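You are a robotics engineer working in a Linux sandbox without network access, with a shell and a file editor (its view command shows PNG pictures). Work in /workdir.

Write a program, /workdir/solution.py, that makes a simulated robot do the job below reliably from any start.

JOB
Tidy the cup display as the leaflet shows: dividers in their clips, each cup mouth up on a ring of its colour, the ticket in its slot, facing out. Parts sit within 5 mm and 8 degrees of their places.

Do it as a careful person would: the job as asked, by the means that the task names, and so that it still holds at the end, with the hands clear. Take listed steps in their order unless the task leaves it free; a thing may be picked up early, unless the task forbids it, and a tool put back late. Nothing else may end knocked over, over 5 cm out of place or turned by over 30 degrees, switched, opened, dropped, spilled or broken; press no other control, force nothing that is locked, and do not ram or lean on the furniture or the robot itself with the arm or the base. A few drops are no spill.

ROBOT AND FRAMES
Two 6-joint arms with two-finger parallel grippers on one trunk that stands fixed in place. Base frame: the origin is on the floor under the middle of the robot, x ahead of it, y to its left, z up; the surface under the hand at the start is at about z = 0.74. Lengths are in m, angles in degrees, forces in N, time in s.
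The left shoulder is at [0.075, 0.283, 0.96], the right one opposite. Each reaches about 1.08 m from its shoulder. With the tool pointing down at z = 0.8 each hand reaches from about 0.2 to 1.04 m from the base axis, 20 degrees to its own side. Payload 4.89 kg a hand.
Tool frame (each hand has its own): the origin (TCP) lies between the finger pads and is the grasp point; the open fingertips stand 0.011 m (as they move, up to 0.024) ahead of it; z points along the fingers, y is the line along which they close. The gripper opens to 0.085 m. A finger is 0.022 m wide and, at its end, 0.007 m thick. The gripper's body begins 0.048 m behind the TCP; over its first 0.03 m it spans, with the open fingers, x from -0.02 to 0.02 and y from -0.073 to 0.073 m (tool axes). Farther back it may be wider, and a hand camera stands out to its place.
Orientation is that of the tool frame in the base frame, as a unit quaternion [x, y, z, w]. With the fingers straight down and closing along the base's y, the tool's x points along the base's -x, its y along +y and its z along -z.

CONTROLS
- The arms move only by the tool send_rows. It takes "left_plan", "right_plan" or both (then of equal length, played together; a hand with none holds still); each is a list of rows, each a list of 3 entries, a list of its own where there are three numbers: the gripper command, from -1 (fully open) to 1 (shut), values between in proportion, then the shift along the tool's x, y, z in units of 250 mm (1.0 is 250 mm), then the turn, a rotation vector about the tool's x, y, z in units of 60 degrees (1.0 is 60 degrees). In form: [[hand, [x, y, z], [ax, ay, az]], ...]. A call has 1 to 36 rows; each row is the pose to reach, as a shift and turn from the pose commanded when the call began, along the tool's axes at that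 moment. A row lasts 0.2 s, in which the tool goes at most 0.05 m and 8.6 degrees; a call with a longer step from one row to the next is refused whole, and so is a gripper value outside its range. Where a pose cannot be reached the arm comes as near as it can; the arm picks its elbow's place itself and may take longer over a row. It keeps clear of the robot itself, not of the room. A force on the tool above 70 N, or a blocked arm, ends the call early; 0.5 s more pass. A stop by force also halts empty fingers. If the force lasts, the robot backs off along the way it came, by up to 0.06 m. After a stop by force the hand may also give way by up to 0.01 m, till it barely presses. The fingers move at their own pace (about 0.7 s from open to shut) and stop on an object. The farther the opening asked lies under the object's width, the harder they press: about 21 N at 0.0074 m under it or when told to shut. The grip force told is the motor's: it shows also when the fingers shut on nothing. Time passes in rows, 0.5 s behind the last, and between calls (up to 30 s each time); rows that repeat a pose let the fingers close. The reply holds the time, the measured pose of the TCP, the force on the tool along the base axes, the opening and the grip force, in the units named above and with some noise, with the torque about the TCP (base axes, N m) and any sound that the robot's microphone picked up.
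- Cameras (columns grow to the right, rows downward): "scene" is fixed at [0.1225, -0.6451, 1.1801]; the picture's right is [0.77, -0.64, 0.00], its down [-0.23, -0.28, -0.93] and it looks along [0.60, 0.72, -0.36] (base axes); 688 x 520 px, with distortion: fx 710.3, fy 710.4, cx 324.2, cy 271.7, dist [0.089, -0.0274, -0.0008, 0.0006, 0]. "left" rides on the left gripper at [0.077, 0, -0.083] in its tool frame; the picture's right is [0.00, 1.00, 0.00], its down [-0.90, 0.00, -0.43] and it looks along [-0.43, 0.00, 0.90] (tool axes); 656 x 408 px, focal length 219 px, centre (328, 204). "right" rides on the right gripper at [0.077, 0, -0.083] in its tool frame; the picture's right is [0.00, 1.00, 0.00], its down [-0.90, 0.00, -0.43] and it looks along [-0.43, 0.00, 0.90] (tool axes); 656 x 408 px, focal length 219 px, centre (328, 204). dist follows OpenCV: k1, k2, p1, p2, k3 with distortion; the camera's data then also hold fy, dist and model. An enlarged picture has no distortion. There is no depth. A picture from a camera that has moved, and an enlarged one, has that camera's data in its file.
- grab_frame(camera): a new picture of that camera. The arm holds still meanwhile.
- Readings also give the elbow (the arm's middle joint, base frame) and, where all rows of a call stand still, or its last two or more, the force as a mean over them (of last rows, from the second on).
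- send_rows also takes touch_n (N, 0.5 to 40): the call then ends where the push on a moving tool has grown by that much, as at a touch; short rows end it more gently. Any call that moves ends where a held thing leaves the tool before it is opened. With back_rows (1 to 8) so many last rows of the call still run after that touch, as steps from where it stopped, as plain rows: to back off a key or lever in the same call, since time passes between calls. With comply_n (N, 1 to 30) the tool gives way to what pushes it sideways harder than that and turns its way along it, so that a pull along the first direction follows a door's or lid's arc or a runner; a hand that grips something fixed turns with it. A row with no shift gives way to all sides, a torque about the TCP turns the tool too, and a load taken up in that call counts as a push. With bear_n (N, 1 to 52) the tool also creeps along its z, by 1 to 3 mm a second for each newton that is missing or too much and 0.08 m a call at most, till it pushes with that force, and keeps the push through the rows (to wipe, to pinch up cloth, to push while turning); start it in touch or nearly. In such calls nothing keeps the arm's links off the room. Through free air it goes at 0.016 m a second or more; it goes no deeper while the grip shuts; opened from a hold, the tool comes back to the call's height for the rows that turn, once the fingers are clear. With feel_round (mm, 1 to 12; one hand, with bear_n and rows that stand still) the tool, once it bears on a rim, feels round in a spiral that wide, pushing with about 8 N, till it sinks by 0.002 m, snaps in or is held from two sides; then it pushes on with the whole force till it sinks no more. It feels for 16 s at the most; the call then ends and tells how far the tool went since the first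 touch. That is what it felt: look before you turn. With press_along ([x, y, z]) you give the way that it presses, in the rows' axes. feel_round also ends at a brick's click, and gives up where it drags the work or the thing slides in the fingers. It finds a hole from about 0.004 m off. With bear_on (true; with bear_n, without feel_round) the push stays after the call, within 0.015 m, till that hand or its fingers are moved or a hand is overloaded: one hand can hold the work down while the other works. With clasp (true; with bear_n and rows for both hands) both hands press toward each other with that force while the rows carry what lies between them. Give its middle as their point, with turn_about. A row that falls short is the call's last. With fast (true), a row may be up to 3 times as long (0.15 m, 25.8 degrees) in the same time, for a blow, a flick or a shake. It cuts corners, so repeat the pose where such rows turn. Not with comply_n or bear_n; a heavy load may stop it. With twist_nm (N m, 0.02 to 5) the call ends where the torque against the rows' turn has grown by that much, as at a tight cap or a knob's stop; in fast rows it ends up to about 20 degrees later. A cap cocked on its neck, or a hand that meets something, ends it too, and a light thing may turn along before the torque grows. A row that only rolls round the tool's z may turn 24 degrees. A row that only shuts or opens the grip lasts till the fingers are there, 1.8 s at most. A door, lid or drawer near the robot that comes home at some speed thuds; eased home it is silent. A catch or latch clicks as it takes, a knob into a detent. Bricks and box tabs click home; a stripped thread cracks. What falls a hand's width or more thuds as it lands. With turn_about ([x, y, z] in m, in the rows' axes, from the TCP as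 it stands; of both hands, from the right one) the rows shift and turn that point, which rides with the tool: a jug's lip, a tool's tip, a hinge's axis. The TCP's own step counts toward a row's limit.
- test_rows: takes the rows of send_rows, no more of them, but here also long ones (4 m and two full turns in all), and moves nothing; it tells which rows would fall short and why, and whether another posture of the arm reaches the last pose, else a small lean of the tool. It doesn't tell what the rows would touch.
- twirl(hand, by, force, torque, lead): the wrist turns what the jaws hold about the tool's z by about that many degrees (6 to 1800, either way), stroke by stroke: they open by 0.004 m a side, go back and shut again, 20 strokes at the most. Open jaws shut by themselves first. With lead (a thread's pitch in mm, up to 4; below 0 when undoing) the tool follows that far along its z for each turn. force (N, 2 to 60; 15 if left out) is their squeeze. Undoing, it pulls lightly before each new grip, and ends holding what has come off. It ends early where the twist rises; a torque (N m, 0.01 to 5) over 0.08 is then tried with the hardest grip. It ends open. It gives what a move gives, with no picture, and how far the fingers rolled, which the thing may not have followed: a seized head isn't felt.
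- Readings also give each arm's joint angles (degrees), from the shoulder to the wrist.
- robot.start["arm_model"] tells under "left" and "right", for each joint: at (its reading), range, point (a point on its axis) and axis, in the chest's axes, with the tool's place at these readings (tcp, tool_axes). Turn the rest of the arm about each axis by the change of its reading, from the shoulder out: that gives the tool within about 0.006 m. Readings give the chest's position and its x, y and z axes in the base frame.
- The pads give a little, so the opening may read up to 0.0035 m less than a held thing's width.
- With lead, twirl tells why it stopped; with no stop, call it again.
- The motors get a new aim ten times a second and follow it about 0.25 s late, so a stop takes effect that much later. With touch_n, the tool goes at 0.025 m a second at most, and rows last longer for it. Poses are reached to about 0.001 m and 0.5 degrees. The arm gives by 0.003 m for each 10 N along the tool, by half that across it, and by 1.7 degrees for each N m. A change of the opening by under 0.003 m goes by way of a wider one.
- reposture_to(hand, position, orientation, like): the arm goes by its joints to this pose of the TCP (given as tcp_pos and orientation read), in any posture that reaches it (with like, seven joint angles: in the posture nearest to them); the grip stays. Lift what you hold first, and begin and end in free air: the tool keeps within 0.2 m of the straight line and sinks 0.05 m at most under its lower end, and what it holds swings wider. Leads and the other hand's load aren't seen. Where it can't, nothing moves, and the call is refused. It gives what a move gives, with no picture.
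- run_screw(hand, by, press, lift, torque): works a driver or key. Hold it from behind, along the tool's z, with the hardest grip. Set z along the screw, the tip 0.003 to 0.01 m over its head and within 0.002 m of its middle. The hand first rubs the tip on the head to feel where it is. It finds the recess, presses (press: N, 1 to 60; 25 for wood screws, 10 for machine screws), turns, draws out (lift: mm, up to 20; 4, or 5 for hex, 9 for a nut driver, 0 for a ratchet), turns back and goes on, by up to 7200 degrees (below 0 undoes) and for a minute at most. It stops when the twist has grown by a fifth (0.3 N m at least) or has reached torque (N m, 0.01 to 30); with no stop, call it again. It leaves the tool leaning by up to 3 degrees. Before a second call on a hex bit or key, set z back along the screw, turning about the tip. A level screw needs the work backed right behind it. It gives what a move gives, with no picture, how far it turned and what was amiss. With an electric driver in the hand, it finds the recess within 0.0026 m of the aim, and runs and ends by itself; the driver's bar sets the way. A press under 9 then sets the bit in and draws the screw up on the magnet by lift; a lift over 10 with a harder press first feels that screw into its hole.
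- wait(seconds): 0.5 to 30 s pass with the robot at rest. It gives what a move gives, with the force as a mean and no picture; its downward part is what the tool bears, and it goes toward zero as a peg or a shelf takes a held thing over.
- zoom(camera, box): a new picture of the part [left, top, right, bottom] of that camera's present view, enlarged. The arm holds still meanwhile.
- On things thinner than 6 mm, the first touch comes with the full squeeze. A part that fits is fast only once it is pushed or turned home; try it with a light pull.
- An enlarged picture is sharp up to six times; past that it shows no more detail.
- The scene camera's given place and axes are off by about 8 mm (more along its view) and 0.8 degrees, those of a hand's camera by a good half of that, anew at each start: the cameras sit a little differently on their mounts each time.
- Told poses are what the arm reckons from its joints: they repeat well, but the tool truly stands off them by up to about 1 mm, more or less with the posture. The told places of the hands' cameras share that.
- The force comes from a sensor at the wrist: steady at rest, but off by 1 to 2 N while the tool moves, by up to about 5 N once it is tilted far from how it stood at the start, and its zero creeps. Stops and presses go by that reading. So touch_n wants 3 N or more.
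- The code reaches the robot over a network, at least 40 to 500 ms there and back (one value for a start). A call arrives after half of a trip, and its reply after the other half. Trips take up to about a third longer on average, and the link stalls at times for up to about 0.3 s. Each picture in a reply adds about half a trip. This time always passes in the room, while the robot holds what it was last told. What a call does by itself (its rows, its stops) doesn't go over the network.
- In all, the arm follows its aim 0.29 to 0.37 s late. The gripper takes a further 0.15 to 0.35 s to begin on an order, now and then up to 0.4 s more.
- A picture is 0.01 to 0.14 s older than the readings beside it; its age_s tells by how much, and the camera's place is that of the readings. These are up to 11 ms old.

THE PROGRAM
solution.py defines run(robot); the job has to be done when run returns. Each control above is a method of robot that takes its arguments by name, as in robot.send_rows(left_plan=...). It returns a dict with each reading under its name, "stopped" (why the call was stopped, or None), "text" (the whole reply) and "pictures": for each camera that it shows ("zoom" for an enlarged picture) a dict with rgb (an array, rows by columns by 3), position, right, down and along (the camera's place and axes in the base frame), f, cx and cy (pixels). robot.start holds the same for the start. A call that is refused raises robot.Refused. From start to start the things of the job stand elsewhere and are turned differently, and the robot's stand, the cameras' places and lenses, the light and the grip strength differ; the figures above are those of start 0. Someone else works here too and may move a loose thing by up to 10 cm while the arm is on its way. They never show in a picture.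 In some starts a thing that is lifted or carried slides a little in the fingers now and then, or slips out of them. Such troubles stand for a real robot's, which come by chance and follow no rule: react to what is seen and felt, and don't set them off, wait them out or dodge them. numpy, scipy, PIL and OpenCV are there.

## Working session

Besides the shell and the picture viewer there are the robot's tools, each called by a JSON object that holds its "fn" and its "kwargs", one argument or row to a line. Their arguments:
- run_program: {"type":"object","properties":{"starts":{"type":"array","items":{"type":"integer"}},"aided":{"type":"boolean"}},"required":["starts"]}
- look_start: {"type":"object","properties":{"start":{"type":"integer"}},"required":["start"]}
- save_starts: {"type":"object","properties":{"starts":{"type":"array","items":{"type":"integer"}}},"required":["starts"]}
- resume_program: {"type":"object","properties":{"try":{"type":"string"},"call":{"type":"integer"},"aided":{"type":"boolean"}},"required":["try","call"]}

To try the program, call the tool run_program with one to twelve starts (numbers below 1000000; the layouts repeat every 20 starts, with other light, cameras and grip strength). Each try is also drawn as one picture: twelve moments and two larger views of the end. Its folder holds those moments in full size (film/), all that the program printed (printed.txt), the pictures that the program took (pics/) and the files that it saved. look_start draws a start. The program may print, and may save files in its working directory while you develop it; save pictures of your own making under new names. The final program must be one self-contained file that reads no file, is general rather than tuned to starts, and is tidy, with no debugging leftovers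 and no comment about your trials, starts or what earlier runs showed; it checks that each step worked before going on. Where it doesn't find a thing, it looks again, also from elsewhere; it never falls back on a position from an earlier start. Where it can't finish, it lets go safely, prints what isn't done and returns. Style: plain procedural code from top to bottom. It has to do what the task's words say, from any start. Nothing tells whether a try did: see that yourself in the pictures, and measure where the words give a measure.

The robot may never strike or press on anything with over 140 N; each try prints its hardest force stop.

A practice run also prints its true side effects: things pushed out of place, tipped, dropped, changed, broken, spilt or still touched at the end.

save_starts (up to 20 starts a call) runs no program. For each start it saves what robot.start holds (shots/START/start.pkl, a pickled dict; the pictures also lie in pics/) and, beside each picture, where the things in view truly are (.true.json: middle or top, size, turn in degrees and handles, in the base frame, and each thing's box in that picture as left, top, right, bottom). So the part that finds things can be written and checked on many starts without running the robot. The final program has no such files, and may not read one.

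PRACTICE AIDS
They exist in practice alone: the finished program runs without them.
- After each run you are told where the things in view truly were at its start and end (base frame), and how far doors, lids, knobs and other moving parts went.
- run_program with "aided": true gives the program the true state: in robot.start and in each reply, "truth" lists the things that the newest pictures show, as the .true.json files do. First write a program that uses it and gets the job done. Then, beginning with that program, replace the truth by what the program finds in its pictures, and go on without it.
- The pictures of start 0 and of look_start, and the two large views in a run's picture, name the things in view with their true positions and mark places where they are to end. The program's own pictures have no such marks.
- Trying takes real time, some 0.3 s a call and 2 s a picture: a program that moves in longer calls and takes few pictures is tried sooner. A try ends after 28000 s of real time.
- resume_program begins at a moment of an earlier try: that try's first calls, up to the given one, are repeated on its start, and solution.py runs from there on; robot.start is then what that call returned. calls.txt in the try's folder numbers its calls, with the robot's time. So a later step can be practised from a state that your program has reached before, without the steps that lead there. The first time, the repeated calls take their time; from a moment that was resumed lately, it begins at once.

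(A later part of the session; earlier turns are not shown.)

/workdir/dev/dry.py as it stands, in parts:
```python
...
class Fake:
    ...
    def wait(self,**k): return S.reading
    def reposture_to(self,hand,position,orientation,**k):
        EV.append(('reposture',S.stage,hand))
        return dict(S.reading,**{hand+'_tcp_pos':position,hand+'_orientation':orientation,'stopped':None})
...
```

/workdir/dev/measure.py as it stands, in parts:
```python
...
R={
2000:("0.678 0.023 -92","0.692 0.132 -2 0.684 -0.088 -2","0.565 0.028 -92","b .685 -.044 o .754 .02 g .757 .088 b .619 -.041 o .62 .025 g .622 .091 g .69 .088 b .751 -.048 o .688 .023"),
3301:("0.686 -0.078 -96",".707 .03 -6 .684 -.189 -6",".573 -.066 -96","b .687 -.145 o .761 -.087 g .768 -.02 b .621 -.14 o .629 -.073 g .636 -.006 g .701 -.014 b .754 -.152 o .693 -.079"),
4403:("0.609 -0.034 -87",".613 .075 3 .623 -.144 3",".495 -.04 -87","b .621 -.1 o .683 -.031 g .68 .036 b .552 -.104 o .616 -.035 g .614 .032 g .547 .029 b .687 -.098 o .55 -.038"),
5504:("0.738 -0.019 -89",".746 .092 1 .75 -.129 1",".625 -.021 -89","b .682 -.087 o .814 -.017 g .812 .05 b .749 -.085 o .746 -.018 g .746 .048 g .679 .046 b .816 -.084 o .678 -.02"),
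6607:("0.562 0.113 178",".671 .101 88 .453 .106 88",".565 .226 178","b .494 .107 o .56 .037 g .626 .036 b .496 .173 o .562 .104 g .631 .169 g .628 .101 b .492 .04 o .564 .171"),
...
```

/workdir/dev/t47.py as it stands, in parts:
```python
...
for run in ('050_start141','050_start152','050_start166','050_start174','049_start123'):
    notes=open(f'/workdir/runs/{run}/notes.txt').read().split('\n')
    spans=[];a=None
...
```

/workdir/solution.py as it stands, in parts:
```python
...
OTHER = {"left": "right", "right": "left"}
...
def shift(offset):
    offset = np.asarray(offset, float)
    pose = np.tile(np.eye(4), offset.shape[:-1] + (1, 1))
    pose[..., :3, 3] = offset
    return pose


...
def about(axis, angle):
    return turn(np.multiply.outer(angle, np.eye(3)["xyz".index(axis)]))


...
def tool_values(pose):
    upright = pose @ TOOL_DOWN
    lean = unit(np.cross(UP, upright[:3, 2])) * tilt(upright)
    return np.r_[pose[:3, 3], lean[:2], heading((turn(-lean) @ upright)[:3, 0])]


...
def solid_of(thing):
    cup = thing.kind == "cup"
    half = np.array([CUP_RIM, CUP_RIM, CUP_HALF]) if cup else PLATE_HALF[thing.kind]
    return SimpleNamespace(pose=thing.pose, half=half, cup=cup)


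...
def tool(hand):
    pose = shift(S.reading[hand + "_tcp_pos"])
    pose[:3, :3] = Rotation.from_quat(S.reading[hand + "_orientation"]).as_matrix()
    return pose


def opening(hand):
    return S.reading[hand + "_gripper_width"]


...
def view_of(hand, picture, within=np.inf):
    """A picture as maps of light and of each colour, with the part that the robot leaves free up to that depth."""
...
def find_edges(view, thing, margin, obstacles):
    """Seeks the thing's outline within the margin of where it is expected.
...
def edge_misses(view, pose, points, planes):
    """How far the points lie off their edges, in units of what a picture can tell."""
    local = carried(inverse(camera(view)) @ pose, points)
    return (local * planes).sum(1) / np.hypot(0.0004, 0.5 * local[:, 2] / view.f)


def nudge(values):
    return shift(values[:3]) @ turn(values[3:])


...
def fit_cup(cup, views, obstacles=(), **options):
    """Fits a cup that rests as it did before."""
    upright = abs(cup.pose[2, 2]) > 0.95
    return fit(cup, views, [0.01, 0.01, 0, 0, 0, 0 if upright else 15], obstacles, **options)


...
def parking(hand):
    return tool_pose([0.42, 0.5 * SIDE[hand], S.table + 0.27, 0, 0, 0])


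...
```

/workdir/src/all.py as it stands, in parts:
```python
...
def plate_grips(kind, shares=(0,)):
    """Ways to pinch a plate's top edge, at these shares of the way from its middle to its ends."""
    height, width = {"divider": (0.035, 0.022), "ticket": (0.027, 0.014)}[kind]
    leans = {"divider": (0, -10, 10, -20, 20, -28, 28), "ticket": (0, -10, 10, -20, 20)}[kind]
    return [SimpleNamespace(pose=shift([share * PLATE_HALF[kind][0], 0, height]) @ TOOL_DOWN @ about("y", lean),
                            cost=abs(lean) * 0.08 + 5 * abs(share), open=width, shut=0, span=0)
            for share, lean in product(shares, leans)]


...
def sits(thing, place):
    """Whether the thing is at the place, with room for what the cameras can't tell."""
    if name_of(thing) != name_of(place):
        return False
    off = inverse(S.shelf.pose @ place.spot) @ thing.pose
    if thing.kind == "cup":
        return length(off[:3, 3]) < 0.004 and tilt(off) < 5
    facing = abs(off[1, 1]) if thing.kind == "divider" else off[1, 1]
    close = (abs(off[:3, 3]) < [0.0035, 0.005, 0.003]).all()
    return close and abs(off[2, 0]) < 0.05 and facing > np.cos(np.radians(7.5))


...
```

```bash
cd /workdir; cat > dev/t48.py <<'E'
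import sys,json,glob,os,numpy as np,cv2
sys.path.insert(0,'/workdir')
import solution as P
from types import SimpleNamespace as N
from scipy.spatial.transform import Rotation
from scipy.optimize import least_squares
run=sys.argv[1]; x,y,yaw=map(float,sys.argv[2:5]); names=sys.argv[5:]
S=P.S
S.mount={h:np.eye(4) for h in P.SIDE}; S.white={}; S.table=0.74
S.shelf=N(kind='shelf',pose=P.shift([x,y,0.752])@P.about('z',yaw+90)@P.shift([0.0087,0,0]))
cols=['green','blue','orange']*3
def load(n):
    j=json.load(open(f'runs/{run}/pics/{n}.json')); hand=n.split('_')[1]
    j['rgb']=cv2.imread(f'runs/{run}/pics/{n}.png')[:,:,::-1]
    cam=np.eye(4); cam[:3,:3]=Rotation.from_matrix(np.array([j['right'],j['down'],j['along']]).T).as_matrix(); cam[:3,3]=j['position']
    t=cam@np.linalg.inv(P.CAMERA)
    o=P.parking(P.OTHER[hand])
    S.reading={hand+'_tcp_pos':t[:3,3],hand+'_orientation':Rotation.from_matrix(t[:3,:3]).as_quat(),hand+'_gripper_width':0.015,
      P.OTHER[hand]+'_tcp_pos':o[:3,3],P.OTHER[hand]+'_orientation':Rotation.from_matrix(o[:3,:3]).as_quat(),P.OTHER[hand]+'_gripper_width':0.085}
    return P.view_of(hand,j)
for n in names:
    v=load(n)
    cups=[N(kind='cup',colour=c,pose=S.shelf.pose@P.shift(r+P.CUP_HALF*P.UP)) for r,c in zip(P.RINGS,cols)]
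    S.mount[v.hand]=np.eye(4)
    # camera pose from the first eight cups
    vals=np.zeros(6); sc=np.array([.005,.005,.008,.7,.7,.7])
    for margin in (0.01,0.007,0.004,0.003,0.002):
        ed=[(c,*P.find_edges(v,c,margin,[P.solid_of(o) for o in cups if o is not c])) for c in cups[:8]]
        def m(t):
            S.mount[v.hand]=P.nudge(t*sc)
            return np.concatenate([P.edge_misses(v,c.pose,p[th],pl[th]) for c,p,pl,th in ed]+[t])
        vals=least_squares(m,vals,loss='soft_l1',f_scale=margin*300).x; m(vals)
    out=[]
    for c in cups:
        f=P.fit_cup(c,[v],[P.solid_of(o) for o in cups if o is not c])
        d=(np.linalg.inv(c.pose)@f.pose)[:2,3]*1000
        out.append(f'({d[0]:4.1f},{d[1]:4.1f})' if f.seen>0.45 else '     -     ')
    print(n.ljust(10),' '.join(out))
E
python3 dev/t48.py 051_start9915 0.606 0.071 180 443_left 459_right 460_left 462_right 468_right 469_left 473_left 475_left 477_left
ls runs/051_start8813/pics | grep png | tail -16 | tr '\n' ' '; echo; python3 dev/t48.py 051_start8813 0.671 0.072 176 $(ls runs/051_start8813/pics | grep png | tail -16 | sed 's/.png//')
```

```text
443_left   ( 0.2,-0.0) (-0.8,-0.8) ( 0.0, 0.5) (-1.0,-0.6) (-0.0,-1.0) ( 0.2, 0.6) (-0.5,-1.4) ( 0.5, 0.3) ( 0.7,-1.1)
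459_right  ( 0.4,-0.0) (-1.2,-0.8) ( 0.0, 0.3) (-0.6,-0.3) (-0.1,-1.0) ( 0.5, 0.8) (-0.3,-0.3) ( 0.5, 0.4) ( 0.9,-0.7)
460_left   ( 1.0,-0.5) ( 0.1,-0.5)      -      (-0.3, 0.1) (-0.0,-0.7)      -      (-0.7,-0.3) (-0.1, 0.1)      -     
462_right       -           -      ( 0.7, 1.0) (-0.7,-1.3) (-0.3,-0.9) ( 0.1, 0.3)      -      ( 0.2, 0.2) ( 0.6,-2.0)
468_right  ( 0.3, 0.0) (-1.4,-0.8) (-0.2, 0.4) (-0.5,-0.6) (-0.3,-1.1) ( 0.2, 0.6) (-0.6,-0.6) ( 0.3, 0.3) ( 4.4,-0.6)
469_left   ( 1.7,-0.1) ( 0.2,-0.4)      -      (-0.6,-0.3) ( 0.0,-0.9)      -      (-0.5,-0.0) (-0.0, 0.1) ( 4.2,-0.4)
473_left   ( 0.7, 0.1) (-1.0,-0.5) ( 0.3, 0.4) (-0.5,-0.3) ( 0.1,-0.4) ( 0.5, 1.0) ( 0.1,-0.4) ( 1.0, 1.6) ( 4.9, 0.1)
475_left   ( 0.2,-0.3) (-1.1,-0.8) (-0.2, 0.1) (-0.5,-0.4) ( 0.1,-0.8) ( 0.5, 0.6) (-0.2,-0.2) ( 0.6, 0.7) ( 4.4,-0.1)
477_left   ( 0.7, 0.2) (-1.1,-0.7) ( 0.5, 0.6) (-0.4,-0.3) (-0.0,-0.8) ( 0.6, 0.9) (-0.2,-0.4) ( 0.9, 1.1) ( 4.7,-0.4)
429_right.png 432_left.png 439_left.png 445_left.png 448_right.png 450_right.png 452_right.png 461_right.png 462_left.png 464_right.png 465_left.png 470_right.png 471_left.png 474_left.png 476_left.png 478_left.png 
429_right       -           -           -           -           -           -           -           -           -     
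432_left        -           -           -           -           -           -           -           -           -     
439_left   (-0.0, 0.3) (-0.4,-0.7) (-0.1, 0.1)      -      ( 0.4, 0.5) (-0.9,-1.2)      -      ( 0.2, 0.1)      -     
445_left   ( 0.2, 0.4) (-0.4,-0.7) (-0.1, 0.3) (-0.0,-0.2) ( 0.5, 0.5) (-0.7,-0.8) ( 0.8,-0.3) ( 0.2, 0.1) ( 1.2, 1.3)
448_right  (-0.2,-0.2) ( 0.2,-0.3) ( 0.1, 0.2) ( 0.3, 0.1)      -      (-0.4, 0.1)      -           -           -     
450_right       -           -           -           -           -           -           -           -           -     
452_right  (-0.0, 0.1)      -           -           -           -           -           -           -           -     
461_right  (-0.1, 0.3) (-0.4,-0.8) (-0.1, 0.2) (-0.1,-0.2) ( 0.5, 0.5) (-0.7,-0.8) ( 1.5,-0.2) ( 0.1, 0.2) ( 1.2, 1.7)
462_left        -      ( 0.5,-0.7) ( 0.2, 0.8) (-0.1, 0.1) ( 0.5, 0.4)      -      ( 0.7, 0.2) (-0.5,-0.2)      -     
464_right  ( 0.1, 0.2)      -      (-0.3, 0.1) ( 0.5,-0.3) ( 0.3, 0.2) (-0.7,-1.0)      -      (-0.0, 0.1) ( 1.7, 1.3)
465_left        -      ( 0.5, 0.1)      -           -      ( 0.5, 0.7) (-1.4,-0.2) ( 0.3, 0.1) (-0.3,-0.2)      -     
470_right  (-0.0, 0.2) (-0.5,-0.8) (-0.2, 0.1) ( 0.2,-0.2) ( 0.4, 0.4) (-0.8,-0.8) ( 1.5,-0.2) ( 0.0, 0.2) ( 3.2, 1.8)
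471_left        -      ( 0.4,-0.8) ( 0.4, 0.5) (-1.0,-0.3) ( 0.5, 0.3) (-0.3, 0.1) ( 0.8,-0.2) (-0.4,-0.3) ( 2.4, 2.6)
474_left   (-0.3, 0.1) (-0.2,-0.6) (-0.1, 0.0) (-0.3, 0.1) ( 0.9, 0.7) (-0.8,-0.6) ( 1.0, 0.2) ( 0.6, 0.7) ( 2.9, 2.1)
476_left   (-0.3, 0.1) (-2.1,-2.7) (-0.2, 0.0) (-0.4,-0.1) ( 0.7, 0.6) (-0.8,-0.7) ( 0.7, 0.0) (-0.1, 0.4) ( 2.6, 2.1)
478_left   ( 0.0, 0.7) (-0.4,-0.9) (-0.0, 0.3) (-0.4, 0.1) ( 0.3, 0.3) (-0.8,-0.8) ( 0.8,-0.2) ( 0.1, 0.2) ( 2.7, 1.4)
```

```bash
cd /workdir; python3 - <<'E'
import sys,subprocess,os,json,numpy as np
sys.path.insert(0,'dev'); sys.path.insert(0,'.')
from measure import R
import solution as P
from scipy.spatial.transform import Rotation
for k,(sh,dv,tk,cu) in R.items():
    run=f'051_start{k}'
    names=sorted(n[:-4] for n in os.listdir(f'runs/{run}/pics') if n.endswith('.png'))[-9:]
    out=subprocess.run(['python3','dev/t48.py',run,*sh.split(),*names],capture_output=True,text=True).stdout
    print(k)
    x,y,yaw=map(float,sh.split()); shelf=P.shift([x,y,0.752])@P.about('z',yaw+90)@P.shift([0.0087,0,0])
    for n,l in zip(names,out.splitlines()):
        j=json.load(open(f'runs/{run}/pics/{n}.json'))
        cam=np.eye(4); cam[:3,:3]=Rotation.from_matrix(np.array([j['right'],j['down'],j['along']]).T).as_matrix(); cam[:3,3]=j['position']
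        t=np.linalg.inv(shelf)@cam@np.linalg.inv(P.CAMERA)
        if np.hypot(t[0,3]+0.122,t[1,3])<0.03: print('  ',n,l[-12:],np.round(P.tool_values(t)*[1000,1000,1000,1,1,1],1))
E
```

```text
2000
   475_right  (-0.5,-0.2) [-1.225e+02  3.000e-01  1.182e+02 -4.000e-01 -1.000e-01  8.980e+01]
   478_right  (-0.5,-1.2) [-1.217e+02 -1.000e-01  7.050e+01  2.000e-01  1.000e-01  9.030e+01]
   484_right  (-0.5,-0.2) [-1.214e+02  1.800e+00  1.074e+02 -6.000e-01 -1.000e-01  8.980e+01]
3301
   456_right  ( 0.9,-0.5) [-120.7   -0.2  126.8    0.2    0.4   89.4]
   459_right  ( 1.7,-0.9) [-122.2   -0.9   68.8    0.4   -0.4   89.9]
   465_right  ( 1.9,-0.5) [-122.9   -0.6  106.9    0.6    0.    89.9]
4403
   498_right  ( 0.4,-0.7) [-1.241e+02  4.000e-01  1.286e+02  6.000e-01  1.000e-01  8.990e+01]
   501_right  ( 1.2,-1.7) [-123.7    0.2   69.9   -0.3    0.    89.9]
   507_right  ( 0.6,-0.7) [-123.4    0.9  107.3   -1.1    0.2   89.8]
5504
6607
   524_left  ( 0.9, 0.6) [-121.7    2.7  130.     0.5    0.    90.1]
   527_left  ( 0.9,-0.2) [-122.     0.7   67.6    0.5    0.    90.1]
   534_left  ( 0.7, 0.4) [-121.1    0.6  108.3   -1.    -0.3   90.2]
7709
   474_right  ( 0.1, 0.3) [-1.235e+02  1.200e+00  1.294e+02  1.000e-01 -3.000e-01  8.990e+01]
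   477_right  ( 0.4,-0.7) [-121.6    1.1   69.7    0.6   -0.3   89.9]
   484_right  ( 0.1, 0.2) [-122.6    1.5  107.6    0.7    0.2   89.9]
8813
   461_right  ( 1.2, 1.8) [-121.9   -2.9  125.2   -0.2    0.2   90. ]
   464_right  ( 1.6, 1.3) [-122.3    0.4   68.4   -0.4   -0.3   90. ]
   470_right  ( 3.2, 1.7) [-1.222e+02 -1.000e-01  1.057e+02 -4.000e-01 -3.000e-01  9.000e+01]
9915
   459_right  ( 0.9,-0.7) [-120.2   -1.7  124.9    0.2   -0.4   90. ]
   462_right  ( 0.6,-2.0) [-1.206e+02  3.000e-01  6.810e+01 -1.000e+00 -1.000e-01  9.000e+01]
   468_right  ( 4.4,-0.6) [-120.4    0.6  106.8   -0.4    0.    90. ]
1218
   473_right  (-1.4,-0.4) [-122.2   -1.   127.1    0.2    0.3   90.2]
   476_right  (-1.4,-1.6) [-1.215e+02 -1.500e+00  6.970e+01  6.000e-01 -1.000e-01  9.020e+01]
   482_right  (-1.5,-0.5) [-1.225e+02 -1.000e-01  1.075e+02 -1.000e+00 -2.000e-01  9.020e+01]
1319
   465_right  (-0.6,-0.0) [-122.4   -0.2  117.4    0.4   -0.3   89.9]
   468_right  (-0.5,-0.8) [-1.224e+02  0.000e+00  7.010e+01 -9.000e-01  1.000e-01  8.990e+01]
   474_right  ( 0.9,-0.2) [-1.218e+02  2.000e-01  1.071e+02 -3.000e-01 -1.000e-01  9.000e+01]
```

```bash
cd /workdir; cat dev/spies.py; grep -rh -i "ticket" runs/0[2-5]*/printed.txt | cut -c1-200 | sed 's/[0-9.-]\+/#/g' | sort | uniq -c | sort -rn | head -40
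```

```text
def _spy(name, before=None, after=None):
    f = globals()[name]
    def g(*a, **k):
        S.stage = name
        if before: before(*a, **k)
        r = f(*a, **k)
        if after: after(r, *a, **k)
        return r
    globals()[name] = g
_spy('take', lambda p: note('== TAKE', name_of(p.thing), p.hand, f"lean {tilt(p.grip.pose @ TOOL_DOWN):.0f} final {int(p.final)} goal {np.round(p.goal[:3,3],3)} tilt {tilt(p.goal):.0f} score {p.score:.1f}", vs_truth(p.thing)),
     lambda r, p: note('   gripped', opening(p.hand), squeeze(p.hand), 'under', round((p.grip.span - S.width[p.hand]) * 1000, 1)))
_spy('see_held_plate', None, lambda r, p, *a: note('   held', a, opening(p.hand), squeeze(p.hand), vs_truth(p.thing)))
_spy('let_go', lambda p: note('   letgo', opening(p.hand), squeeze(p.hand), wrist_force(p.hand), np.round(((tool(p.hand) @ inverse(p.hold))[:3,3]-p.goal[:3,3])*1000,1)))
_spy('set_down_cup', None, lambda r, p: note('   done', vs_truth(p.thing), np.round((p.thing.pose[:3,3]-p.goal[:3,3])*1000,1)))
_spy('set_in_plate', None, lambda r, p: note('   done', vs_truth(p.thing), np.round((inverse(p.goal) @ p.thing.pose)[:3,3]*1000,1)))
_spy('take_stock', None, lambda r, v: note('STOCK', r, len(S.things), [(name_of(t), np.round(t.pose[:3,3],3).tolist(), round(float(tilt(t.pose)))) for t in S.things]))
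_spy('calibrate', None, lambda r, v: note('calib', r, S.shelf.pose[:3,3], heading(S.shelf.pose[:3,0])))
_spy('get_clear', lambda: note('TROUBLE', traceback.format_exc(limit=-2)[-500:].replace('\n', ' | ')))
_spy('shelf_views'); _spy('table_views'); _spy('study'); _spy('inspect_shelf'); _spy('carry')
_fit = fit
def fit(thing, views, *a, **k):
    r = _fit(thing, views, *a, **k)
    if len(views) <= 2 and S.stage not in ('take_stock', 'shelf_views') and (thing.kind != 'cup' or np.any(a[0])) and hasattr(S.robot, 'calls'):
        note(f"      fit {thing.kind} seen {r.seen:.2f}/{r.expected} moved {np.round((r.pose[:3,3]-thing.pose[:3,3])*1000,1)} {length(rotation_of(inverse(thing.pose) @ r.pose)):.1f}")
    return r
def _hold(p): return f"hold {np.round(p.hold[:3,3]*1000,1)} lean {tilt(p.hold @ TOOL_DOWN):.0f}"
_spy('pick_up', lambda p: note('== PICKUP', p.thing.kind, p.hand, 'slant', p.grip.slant, 'open', round(p.grip.open, 4), 'shut', p.grip.shut, np.round(p.grip.hold[:3,3]*1000), f"toollean {tilt(p.thing.pose @ p.hold @ TOOL_DOWN):.0f} score {p.score:.1f}", 'prop', p.prop and np.round(p.prop.hold[:3,3]*1000), vs_truth(p.thing)),
     lambda r, p: note('   lifted', opening(p.hand), squeeze(p.hand), wrist_force(p.hand)))
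_spy('reach_in', None, lambda r, p, *a: note('   reached', p.hand, np.round((inverse(p.thing.pose @ p.hold) @ tool(p.hand))[:3,3]*1000,1), wrist_force(p.hand), vs_truth(p.thing)))
_spy('prop_up', None, lambda r, p, a: note('   propped', opening(p.hand), squeeze(p.hand), wrist_force(p.hand)))
_spy('study_held', None, lambda r, p: note('   studied', _hold(p), vs_truth(p.thing)))
_spy('hand_over', None, lambda r, p, g: note('   handed', r.hand, _hold(r), opening(r.hand), squeeze(r.hand), wrist_force(r.hand)))
_spy('back_off', lambda p: note('   back_off', p.hand, opening(p.hand), squeeze(p.hand), wrist_force(p.hand), '| other', opening(OTHER[p.hand]), squeeze(OTHER[p.hand]), wrist_force(OTHER[p.hand])))
_spy('read_print', None, lambda r, p, *a: note('   read', p.read))
     12 <run_path>#Trouble: the ticket's print can't be made out
     12   File "solution#py", line #, in read_ticket
     12     read_ticket(ticket)
     12     raise Trouble("the ticket's print can't be made out")
     10 Looking round again: the ticket has left the fingers#
      5 Looking round again: a ticket is nowhere to be seen#
      5 DROP ticket #/# call # views # #
      4 Looking round again: the ticket is not where it was#
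      2 Not done: ticket
      2 Looking round again: the ticket does not go in#
      1 Trouble the ticket does not go in
      1 Trouble the fingers don't get at the ticket
      1 Not done: orange cup, green cup, blue cup, orange cup, ticket
      1 Not done: green cup, orange cup, ticket
      1 Not done: green cup, blue cup, orange cup, ticket
      1 Not done: divider, divider, green cup, blue cup, orange cup, green cup, blue cup, orange cup, green cup, blue cup, orange cup, ticket
      1 Not done: blue cup, orange cup, green cup, blue cup, orange cup, ticket
      1 Giving up: the ticket is not where it was#
      1 Giving up: a ticket is nowhere to be seen#
```

```bash
cd /workdir; cat dev/wrap.py | head -70; cat tools/n.sh; for f in $(find runs -name 'notes*' | head -300); do grep -h "fit ticket" $f | grep -o "moved .*" | awk -v f=$f '{print f, $0}'; done | python3 -c "
import sys,re,numpy as np
rows=[]
for l in sys.stdin:
    m=re.search(r'\[(.*)\] (.*)',l); v=np.array(m.group(1).split(),float)
    rows.append((abs(v[2]),l.strip()))
rows.sort(reverse=True); print(len(rows)); print('\n'.join(r[1] for r in rows[:25]))"
```

```text
# ---- dev only
import pickle, time, traceback
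np.set_printoptions(precision=4, suppress=True, linewidth=200)
LOG = []
TRUTH = {}
LOGFILE = open('log.pkl', 'wb')
NOTES = open('notes.txt', 'w', buffering=1)
def note(*a):
    print(f"[c{S.robot.calls} v{len(LOG)-1} t{S.reading['time']:.0f}]", *a, file=NOTES)
_view_of = view_of
def view_of(hand, picture, *within):
    LOG.append(None); pickle.dump(dict(hand=hand, pic={k: v for k, v in picture.items() if k != 'rgb'}, png=cv2.imencode('.png', picture['rgb'])[1],
                    reading={k: v for k, v in S.reading.items() if k not in ('pictures', 'arm_model', 'truth', 'text')},
                    truth=TRUTH.get('last'), mount=dict(S.mount), stage=getattr(S, "stage", ""), within=within,
                    state=pickle.dumps({k: v for k, v in vars(S).items() if k not in ('robot', 'reading')}), call=getattr(S.robot, 'calls', 0)), LOGFILE); LOGFILE.flush()
    v = _view_of(hand, picture, *within); v.index = len(LOG) - 1
    return v
def _things(r):
    t = r.get('truth')
    return t['things'] if isinstance(t, dict) else t
class Spy:
    def __init__(self, robot):
        self.robot, self.start, self.Refused, self.calls = robot, robot.start, robot.Refused, 0
        TRUTH['last'] = _things(robot.start)
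    def __getattr__(self, name):
        def call(**kw):
            r = getattr(self.robot, name)(**kw); self.calls += 1
            if r.get('truth') and name == 'grab_frame': TRUTH['last'] = _things(r)
            if name != 'grab_frame':
                extra = [l for l in r['text'].split('\n') if l and not l.startswith(('time:', 'left_', 'right_', 'chest', 'left joints', 'right joints', 'truth'))]
                if extra or r['stopped']: note("   !!", r['stopped'], [e[:160] for e in extra])
            return r
        return call
def dump():
    LOGFILE.close()
def vs_truth(thing, pose=None):
    pose = thing.pose if pose is None else pose
    key = {'cup': getattr(thing, 'colour', '') + ' paper cup', 'divider': 'shelf divider', 'ticket': 'cup price ticket'}[thing.kind]
    ts = [t for t in TRUTH.get('last') or [] if t['name'] == key]
    own = f"at {np.round(pose[:3,3]*1000,1)} tilt {tilt(pose):.1f}"
    if not ts: return own
    t = min(ts, key=lambda t: length(np.array(t['centre']) - pose[:3, 3]))
    return own + f" | err {np.round((pose[:3,3]-t['centre'])*1000,1)} true tilt {t['tilt']} yaw {t['yaw']}"
S.stage = ''
#!/bin/bash
# n.sh run -> tidy notes
sed 's/Traceback.*Trouble: //; s/; the commanded pose.*//; s/stopped in row/R/; s/the force on the tool changed by as much as was asked/touch/; s/  */ /g; s/true tilt/tt/' /workdir/runs/$1/notes.txt | grep -v "fit shelf" | cut -c1-${2:-165}
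304
runs/033_start119/notes.txt moved [ 4.7  0.7 -6.9] 25.4
runs/033_start119/notes.txt moved [ 9.1 -2.8  6.7] 15.4
runs/033_start119/notes.txt moved [ 7.9  2.4 -6.5] 15.9
runs/033_start119/notes.txt moved [ 6.3  2.1 -6.4] 15.4
runs/045_start141/notes.txt moved [ 0.   0.2 -6. ] 0.1
runs/032_start107/notes.txt moved [-1.  -3.7  5.5] 17.4
runs/045_start141/notes.txt moved [-0.4 -0.4 -5.3] 0.4
runs/033_start119/notes.txt moved [-8.7  3.2  5.2] 7.3
runs/033_start119/notes.txt moved [-8.7 -2.4  4.9] 16.5
runs/033_start119/notes.txt moved [ 4.  -2.   4.8] 7.4
runs/031_start1/notes.txt moved [ 0.6 -0.1 -4.7] 23.7
runs/031_start1/notes.txt moved [-1.7 -4.5  4.6] 8.2
runs/033_start119/notes.txt moved [-9.2  1.9 -4.4] 16.5
runs/033_start119/notes.txt moved [-9.  -2.1  4.3] 16.0
runs/033_start119/notes.txt moved [-2.4  2.7  4.2] 2.1
runs/032_start104/notes.txt moved [-1.   0.6 -4. ] 15.7
runs/034_start135/notes.txt moved [-1.   0.3 -3.9] 18.2
runs/032_start107/notes.txt moved [ 1.1  0.7 -3.9] 14.5
runs/032_start102/notes.txt moved [1.5 1.8 3.9] 14.3
runs/034_start135/notes.txt moved [ 1.4 -1.7  3.8] 13.7
runs/032_start102/notes.txt moved [-0.9 -0.2 -3.8] 17.5
runs/032_start104/notes.txt moved [1.4 2.6 3.7] 16.4
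runs/045_start147/notes.txt moved [ 1.1 -0.   3.6] 1.3
runs/033_start119/notes.txt moved [-0.2  3.9 -3.5] 1.5
runs/032_start107/notes.txt moved [-0.6 -2.1  3.4] 9.4
```

```bash
cd /workdir; for f in $(find runs -name 'notes.txt' | sort | tail -42); do grep -B1 "" $f | awk -v f=$f '/TAKE ticket/{t=1} /TAKE (div|green|blue|orange)/{t=0} t&&/letgo/{print f,$0}' ; done | cut -c1-170; tools/n.sh 050_start166 220 | tail -32
```

```text
runs/032_start100/notes.txt [c732 v179 t1280]    letgo 0.0039 19.5 [-0.8  0.8  0.1] [-0.6  0.5  0. ]
runs/032_start102/notes.txt [c822 v240 t1341]    letgo 0.0039 24.0 [ 1.1 -0.3  0.6] [1.2 2.9 1.2]
runs/032_start102/notes.txt [c901 v271 t1468]    letgo 0.0039 23.9 [ 0.8 -0.7  0.3] [-0.4  1.4  1.6]
runs/032_start104/notes.txt [c980 v243 t1888]    letgo 0.0039 38.8 [ 0.6 -0.9  1. ] [ 0.1  0.1 -0.6]
runs/032_start107/notes.txt [c660 v163 t1205]    letgo 0.0038 36.0 [-0.5 -0.3  0.5] [0.3 0.3 0.4]
runs/034_start130/notes.txt [c586 v133 t995]    letgo 0.004 23.5 [ 0.4 -0.6  1. ] [ 0.2  0.5 -0.5]
runs/034_start135/notes.txt [c680 v179 t1412]    letgo 0.0039 27.6 [ 1.1 -0.5  2.2] [ 0.3 -0.1 -1.5]
runs/034_start138/notes.txt [c604 v141 t1137]    letgo 0.0041 30.1 [ 0.  -0.1 -0.2] [-0.1 -0.2 -0.8]
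runs/045_start141/notes.txt [c829 v217 t1795]    letgo 0.004 23.2 [-1.4 -1.7  0.6] [0.2 0.3 4.3]
runs/045_start143/notes.txt [c615 v155 t1140]    letgo 0.004 40.8 [-0.1  0.2  1.1] [-0.5  0.3  0.1]
runs/045_start147/notes.txt [c924 v242 t1712]    letgo 0.0041 18.4 [0.  0.6 1. ] [ 0.8  0.3 -0.3]
runs/050_start141/notes.txt [c714 v193 t1580]    letgo 0.004 23.1 [0.7 1.3 1.1] [ 0.2 -0.2 -1.5]
runs/050_start152/notes.txt [c575 v148 t1087]    letgo 0.004 28.0 [ 0.  -0.9  1.2] [-0.4  0.3 -0.5]
runs/050_start166/notes.txt [c648 v166 t1395]    letgo 0.0039 21.2 [ 0.6 -0.5  1.5] [-0.3  0.3  1. ]
runs/050_start174/notes.txt [c535 v133 t1086]    letgo 0.004 36.9 [ 0.2 -0.4  0.6] [0.2 0.3 1. ]
[c572 v143 t1224] done at [705. 239.3 772. ] tilt 0.0 | err [0. 0.3 1. ] tt 0 yaw 118.0 [ 0. -0.8 0. ]
[c572 v143 t1224] == TAKE orange cup left lean 6 final 1 goal [0.612 0.013 0.784] tilt 0 score -0.1 at [705. 239.3 772. ] tilt 0.0 | err [0. 0.3 1. ] tt 0 yaw 118.0
[c574 v144 t1228] fit cup seen 0.89/89 moved [0. 0.8 0. ] 0.0
[c578 v144 t1236] gripped 0.0048 22.1 under 0
[c581 v145 t1242] fit cup seen 0.87/55 moved [-1.2 0.4 0.4] 0.9
[c581 v145 t1242] TROUBLE one green cup is not where it was | 
[c585 v145 t1251] letgo 0.0045 21.5 [0. 0.7 1.4] [0.6 0.5 0.1]
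[c588 v146 t1254] fit cup seen 0.89/90 moved [-1. -0.4 0. ] 0.0
[c588 v146 t1254] done at [704. 239.8 772. ] tilt 0.0 | err [0. 0.8 1. ] tt 0 yaw 121.0 [-1. -0.4 0. ]
[c612 v156 t1310] STOCK True 12 [('divider', [0.683, -0.095, 0.798], 1), ('divider', [0.678, 0.123, 0.798], 1), ('ticket', [0.646, -0.339, 0.766], 5), ('green cup', [0.678, 0.082, 0.784], 0), ('green cup', [0.747, 0.083,
[c612 v156 t1310] == TAKE orange cup left lean 6 final 1 goal [0.612 0.013 0.784] tilt 0 score -0.2 at [704.5 239.5 772. ] tilt 0.0 | err [0.5 0.5 1. ] tt 0 yaw 121.0
[c615 v157 t1326] fit cup seen 0.87/90 moved [-0.2 0.4 0. ] 0.0
[c619 v157 t1334] gripped 0.0045 22.1 under 0
[c622 v158 t1339] fit cup seen 0.86/56 moved [-0.6 0.4 0.4] 0.6
[c624 v158 t1344] letgo 0.0045 22.3 [-0.6 0.7 1.9] [-0.5 0.2 0.1]
[c627 v159 t1348] fit cup seen 0.71/90 moved [-1.4 0.2 0. ] 0.0
[c627 v159 t1348] done at [610.9 13.4 784. ] tilt 0.0 | err [0.9 1.4 1. ] tt 0 yaw 100.0 [-1.4 0.2 0. ]
[c632 v161 t1363] fit ticket seen 1.00/80 moved [-0.2 -1.4 -0.2] 5.0
[c632 v161 t1363] read True
[c632 v161 t1363] == TAKE ticket right lean 0 final 1 goal [0.557 0.012 0.773] tilt 0 score -6.7 at [ 645.8 -340.2 766.1] tilt 0.3 | err [ 0.8 -0.2 -0.9] tt 0 yaw -180.0
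[c634 v162 t1367] fit ticket seen 1.00/58 moved [-0. -0.1 0. ] 0.1
[c638 v162 t1376] gripped 0.0039 21.2 under 0
[c643 v164 t1387] fit ticket seen 0.99/93 moved [-0. 0. 1.6] 0.4
[c643 v164 t1387] held (True,) 0.0039 21.3 at [558.1 11.8 856.7] tilt 0.1 | err [ 1.1 -0.2 0.7] tt 1 yaw -89.0
[c646 v166 t1390] fit ticket seen 0.95/58 moved [ 0. -0.4 0.8] 1.4
[c646 v166 t1390] held (True,) 0.0039 21.3 at [557. 12.1 796.1] tilt 1.2 | err [1. 0.1 1.1] tt 1 yaw -89.0
[c648 v166 t1393] !! R 1 (right hand): touch
[c648 v166 t1395] letgo 0.0039 21.2 [ 0.6 -0.5 1.5] [-0.3 0.3 1. ]
[c652 v168 t1399] fit ticket seen 1.00/112 moved [ 0.1 0.2 -1.3] 0.1
[c652 v168 t1399] done at [557. 12.6 773.2] tilt 0.4 | err [1. 0.6 0.2] tt 0 yaw -89.0 [ 0.5 0.2 -0.3]
[c659 v171 t1416] STOCK True 12 [('divider', [0.682, -0.094, 0.798], 1), ('divider', [0.679, 0.125, 0.797], 3), ('ticket', [0.557, 0.013, 0.772], 1), ('green cup', [0.678, 0.082, 0.784], 0), ('green cup', [0.747, 0.084, 
[c659 v171 t1416] TROUBLE NoneType: None | 
```

```bash
cd /workdir; sed -i 's/"ticket": (0.027, 0.014)}\[kind\]/"ticket": (0.029, 0.014)}[kind]/' src/p3_plan.py
sed -i 's/return length(off\[:3, 3\]) < 0.004 and tilt(off) < 5/return length(off[:3, 3]) < 0.0035 and tilt(off) < 5/' src/p4_job.py
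tools/build.sh; diff solution.py src_051/all.py; python3 tools/lint.py src/all.py; md5sum solution.py
```

```text
2106 solution.py
1075c1075
<     height, width = {"divider": (0.035, 0.022), "ticket": (0.029, 0.014)}[kind]
---
>     height, width = {"divider": (0.035, 0.022), "ticket": (0.027, 0.014)}[kind]
1570c1570
<         return length(off[:3, 3]) < 0.0035 and tilt(off) < 5
---
>         return length(off[:3, 3]) < 0.004 and tilt(off) < 5
shadows gripper_balls {'z', 'x'}
shadows thing_balls {'z', 'y', 'x'}
shadows find_leaflet {'y', 'x'}
shadows read_print {'y', 'x'}
shadows cup_likeness {'z'}
shadows settle_cup {'z', 'y', 'x'}
shadows edge_spots {'z', 'x'}
shadows table_views {'y', 'x'}
shadows find_shelf {'y', 'x'}
shadows mark_off {'y', 'x'}
shadows places {'y'}
unused set()
0f5ab016b62315c0950dd0e0196c2809  solution.py
```

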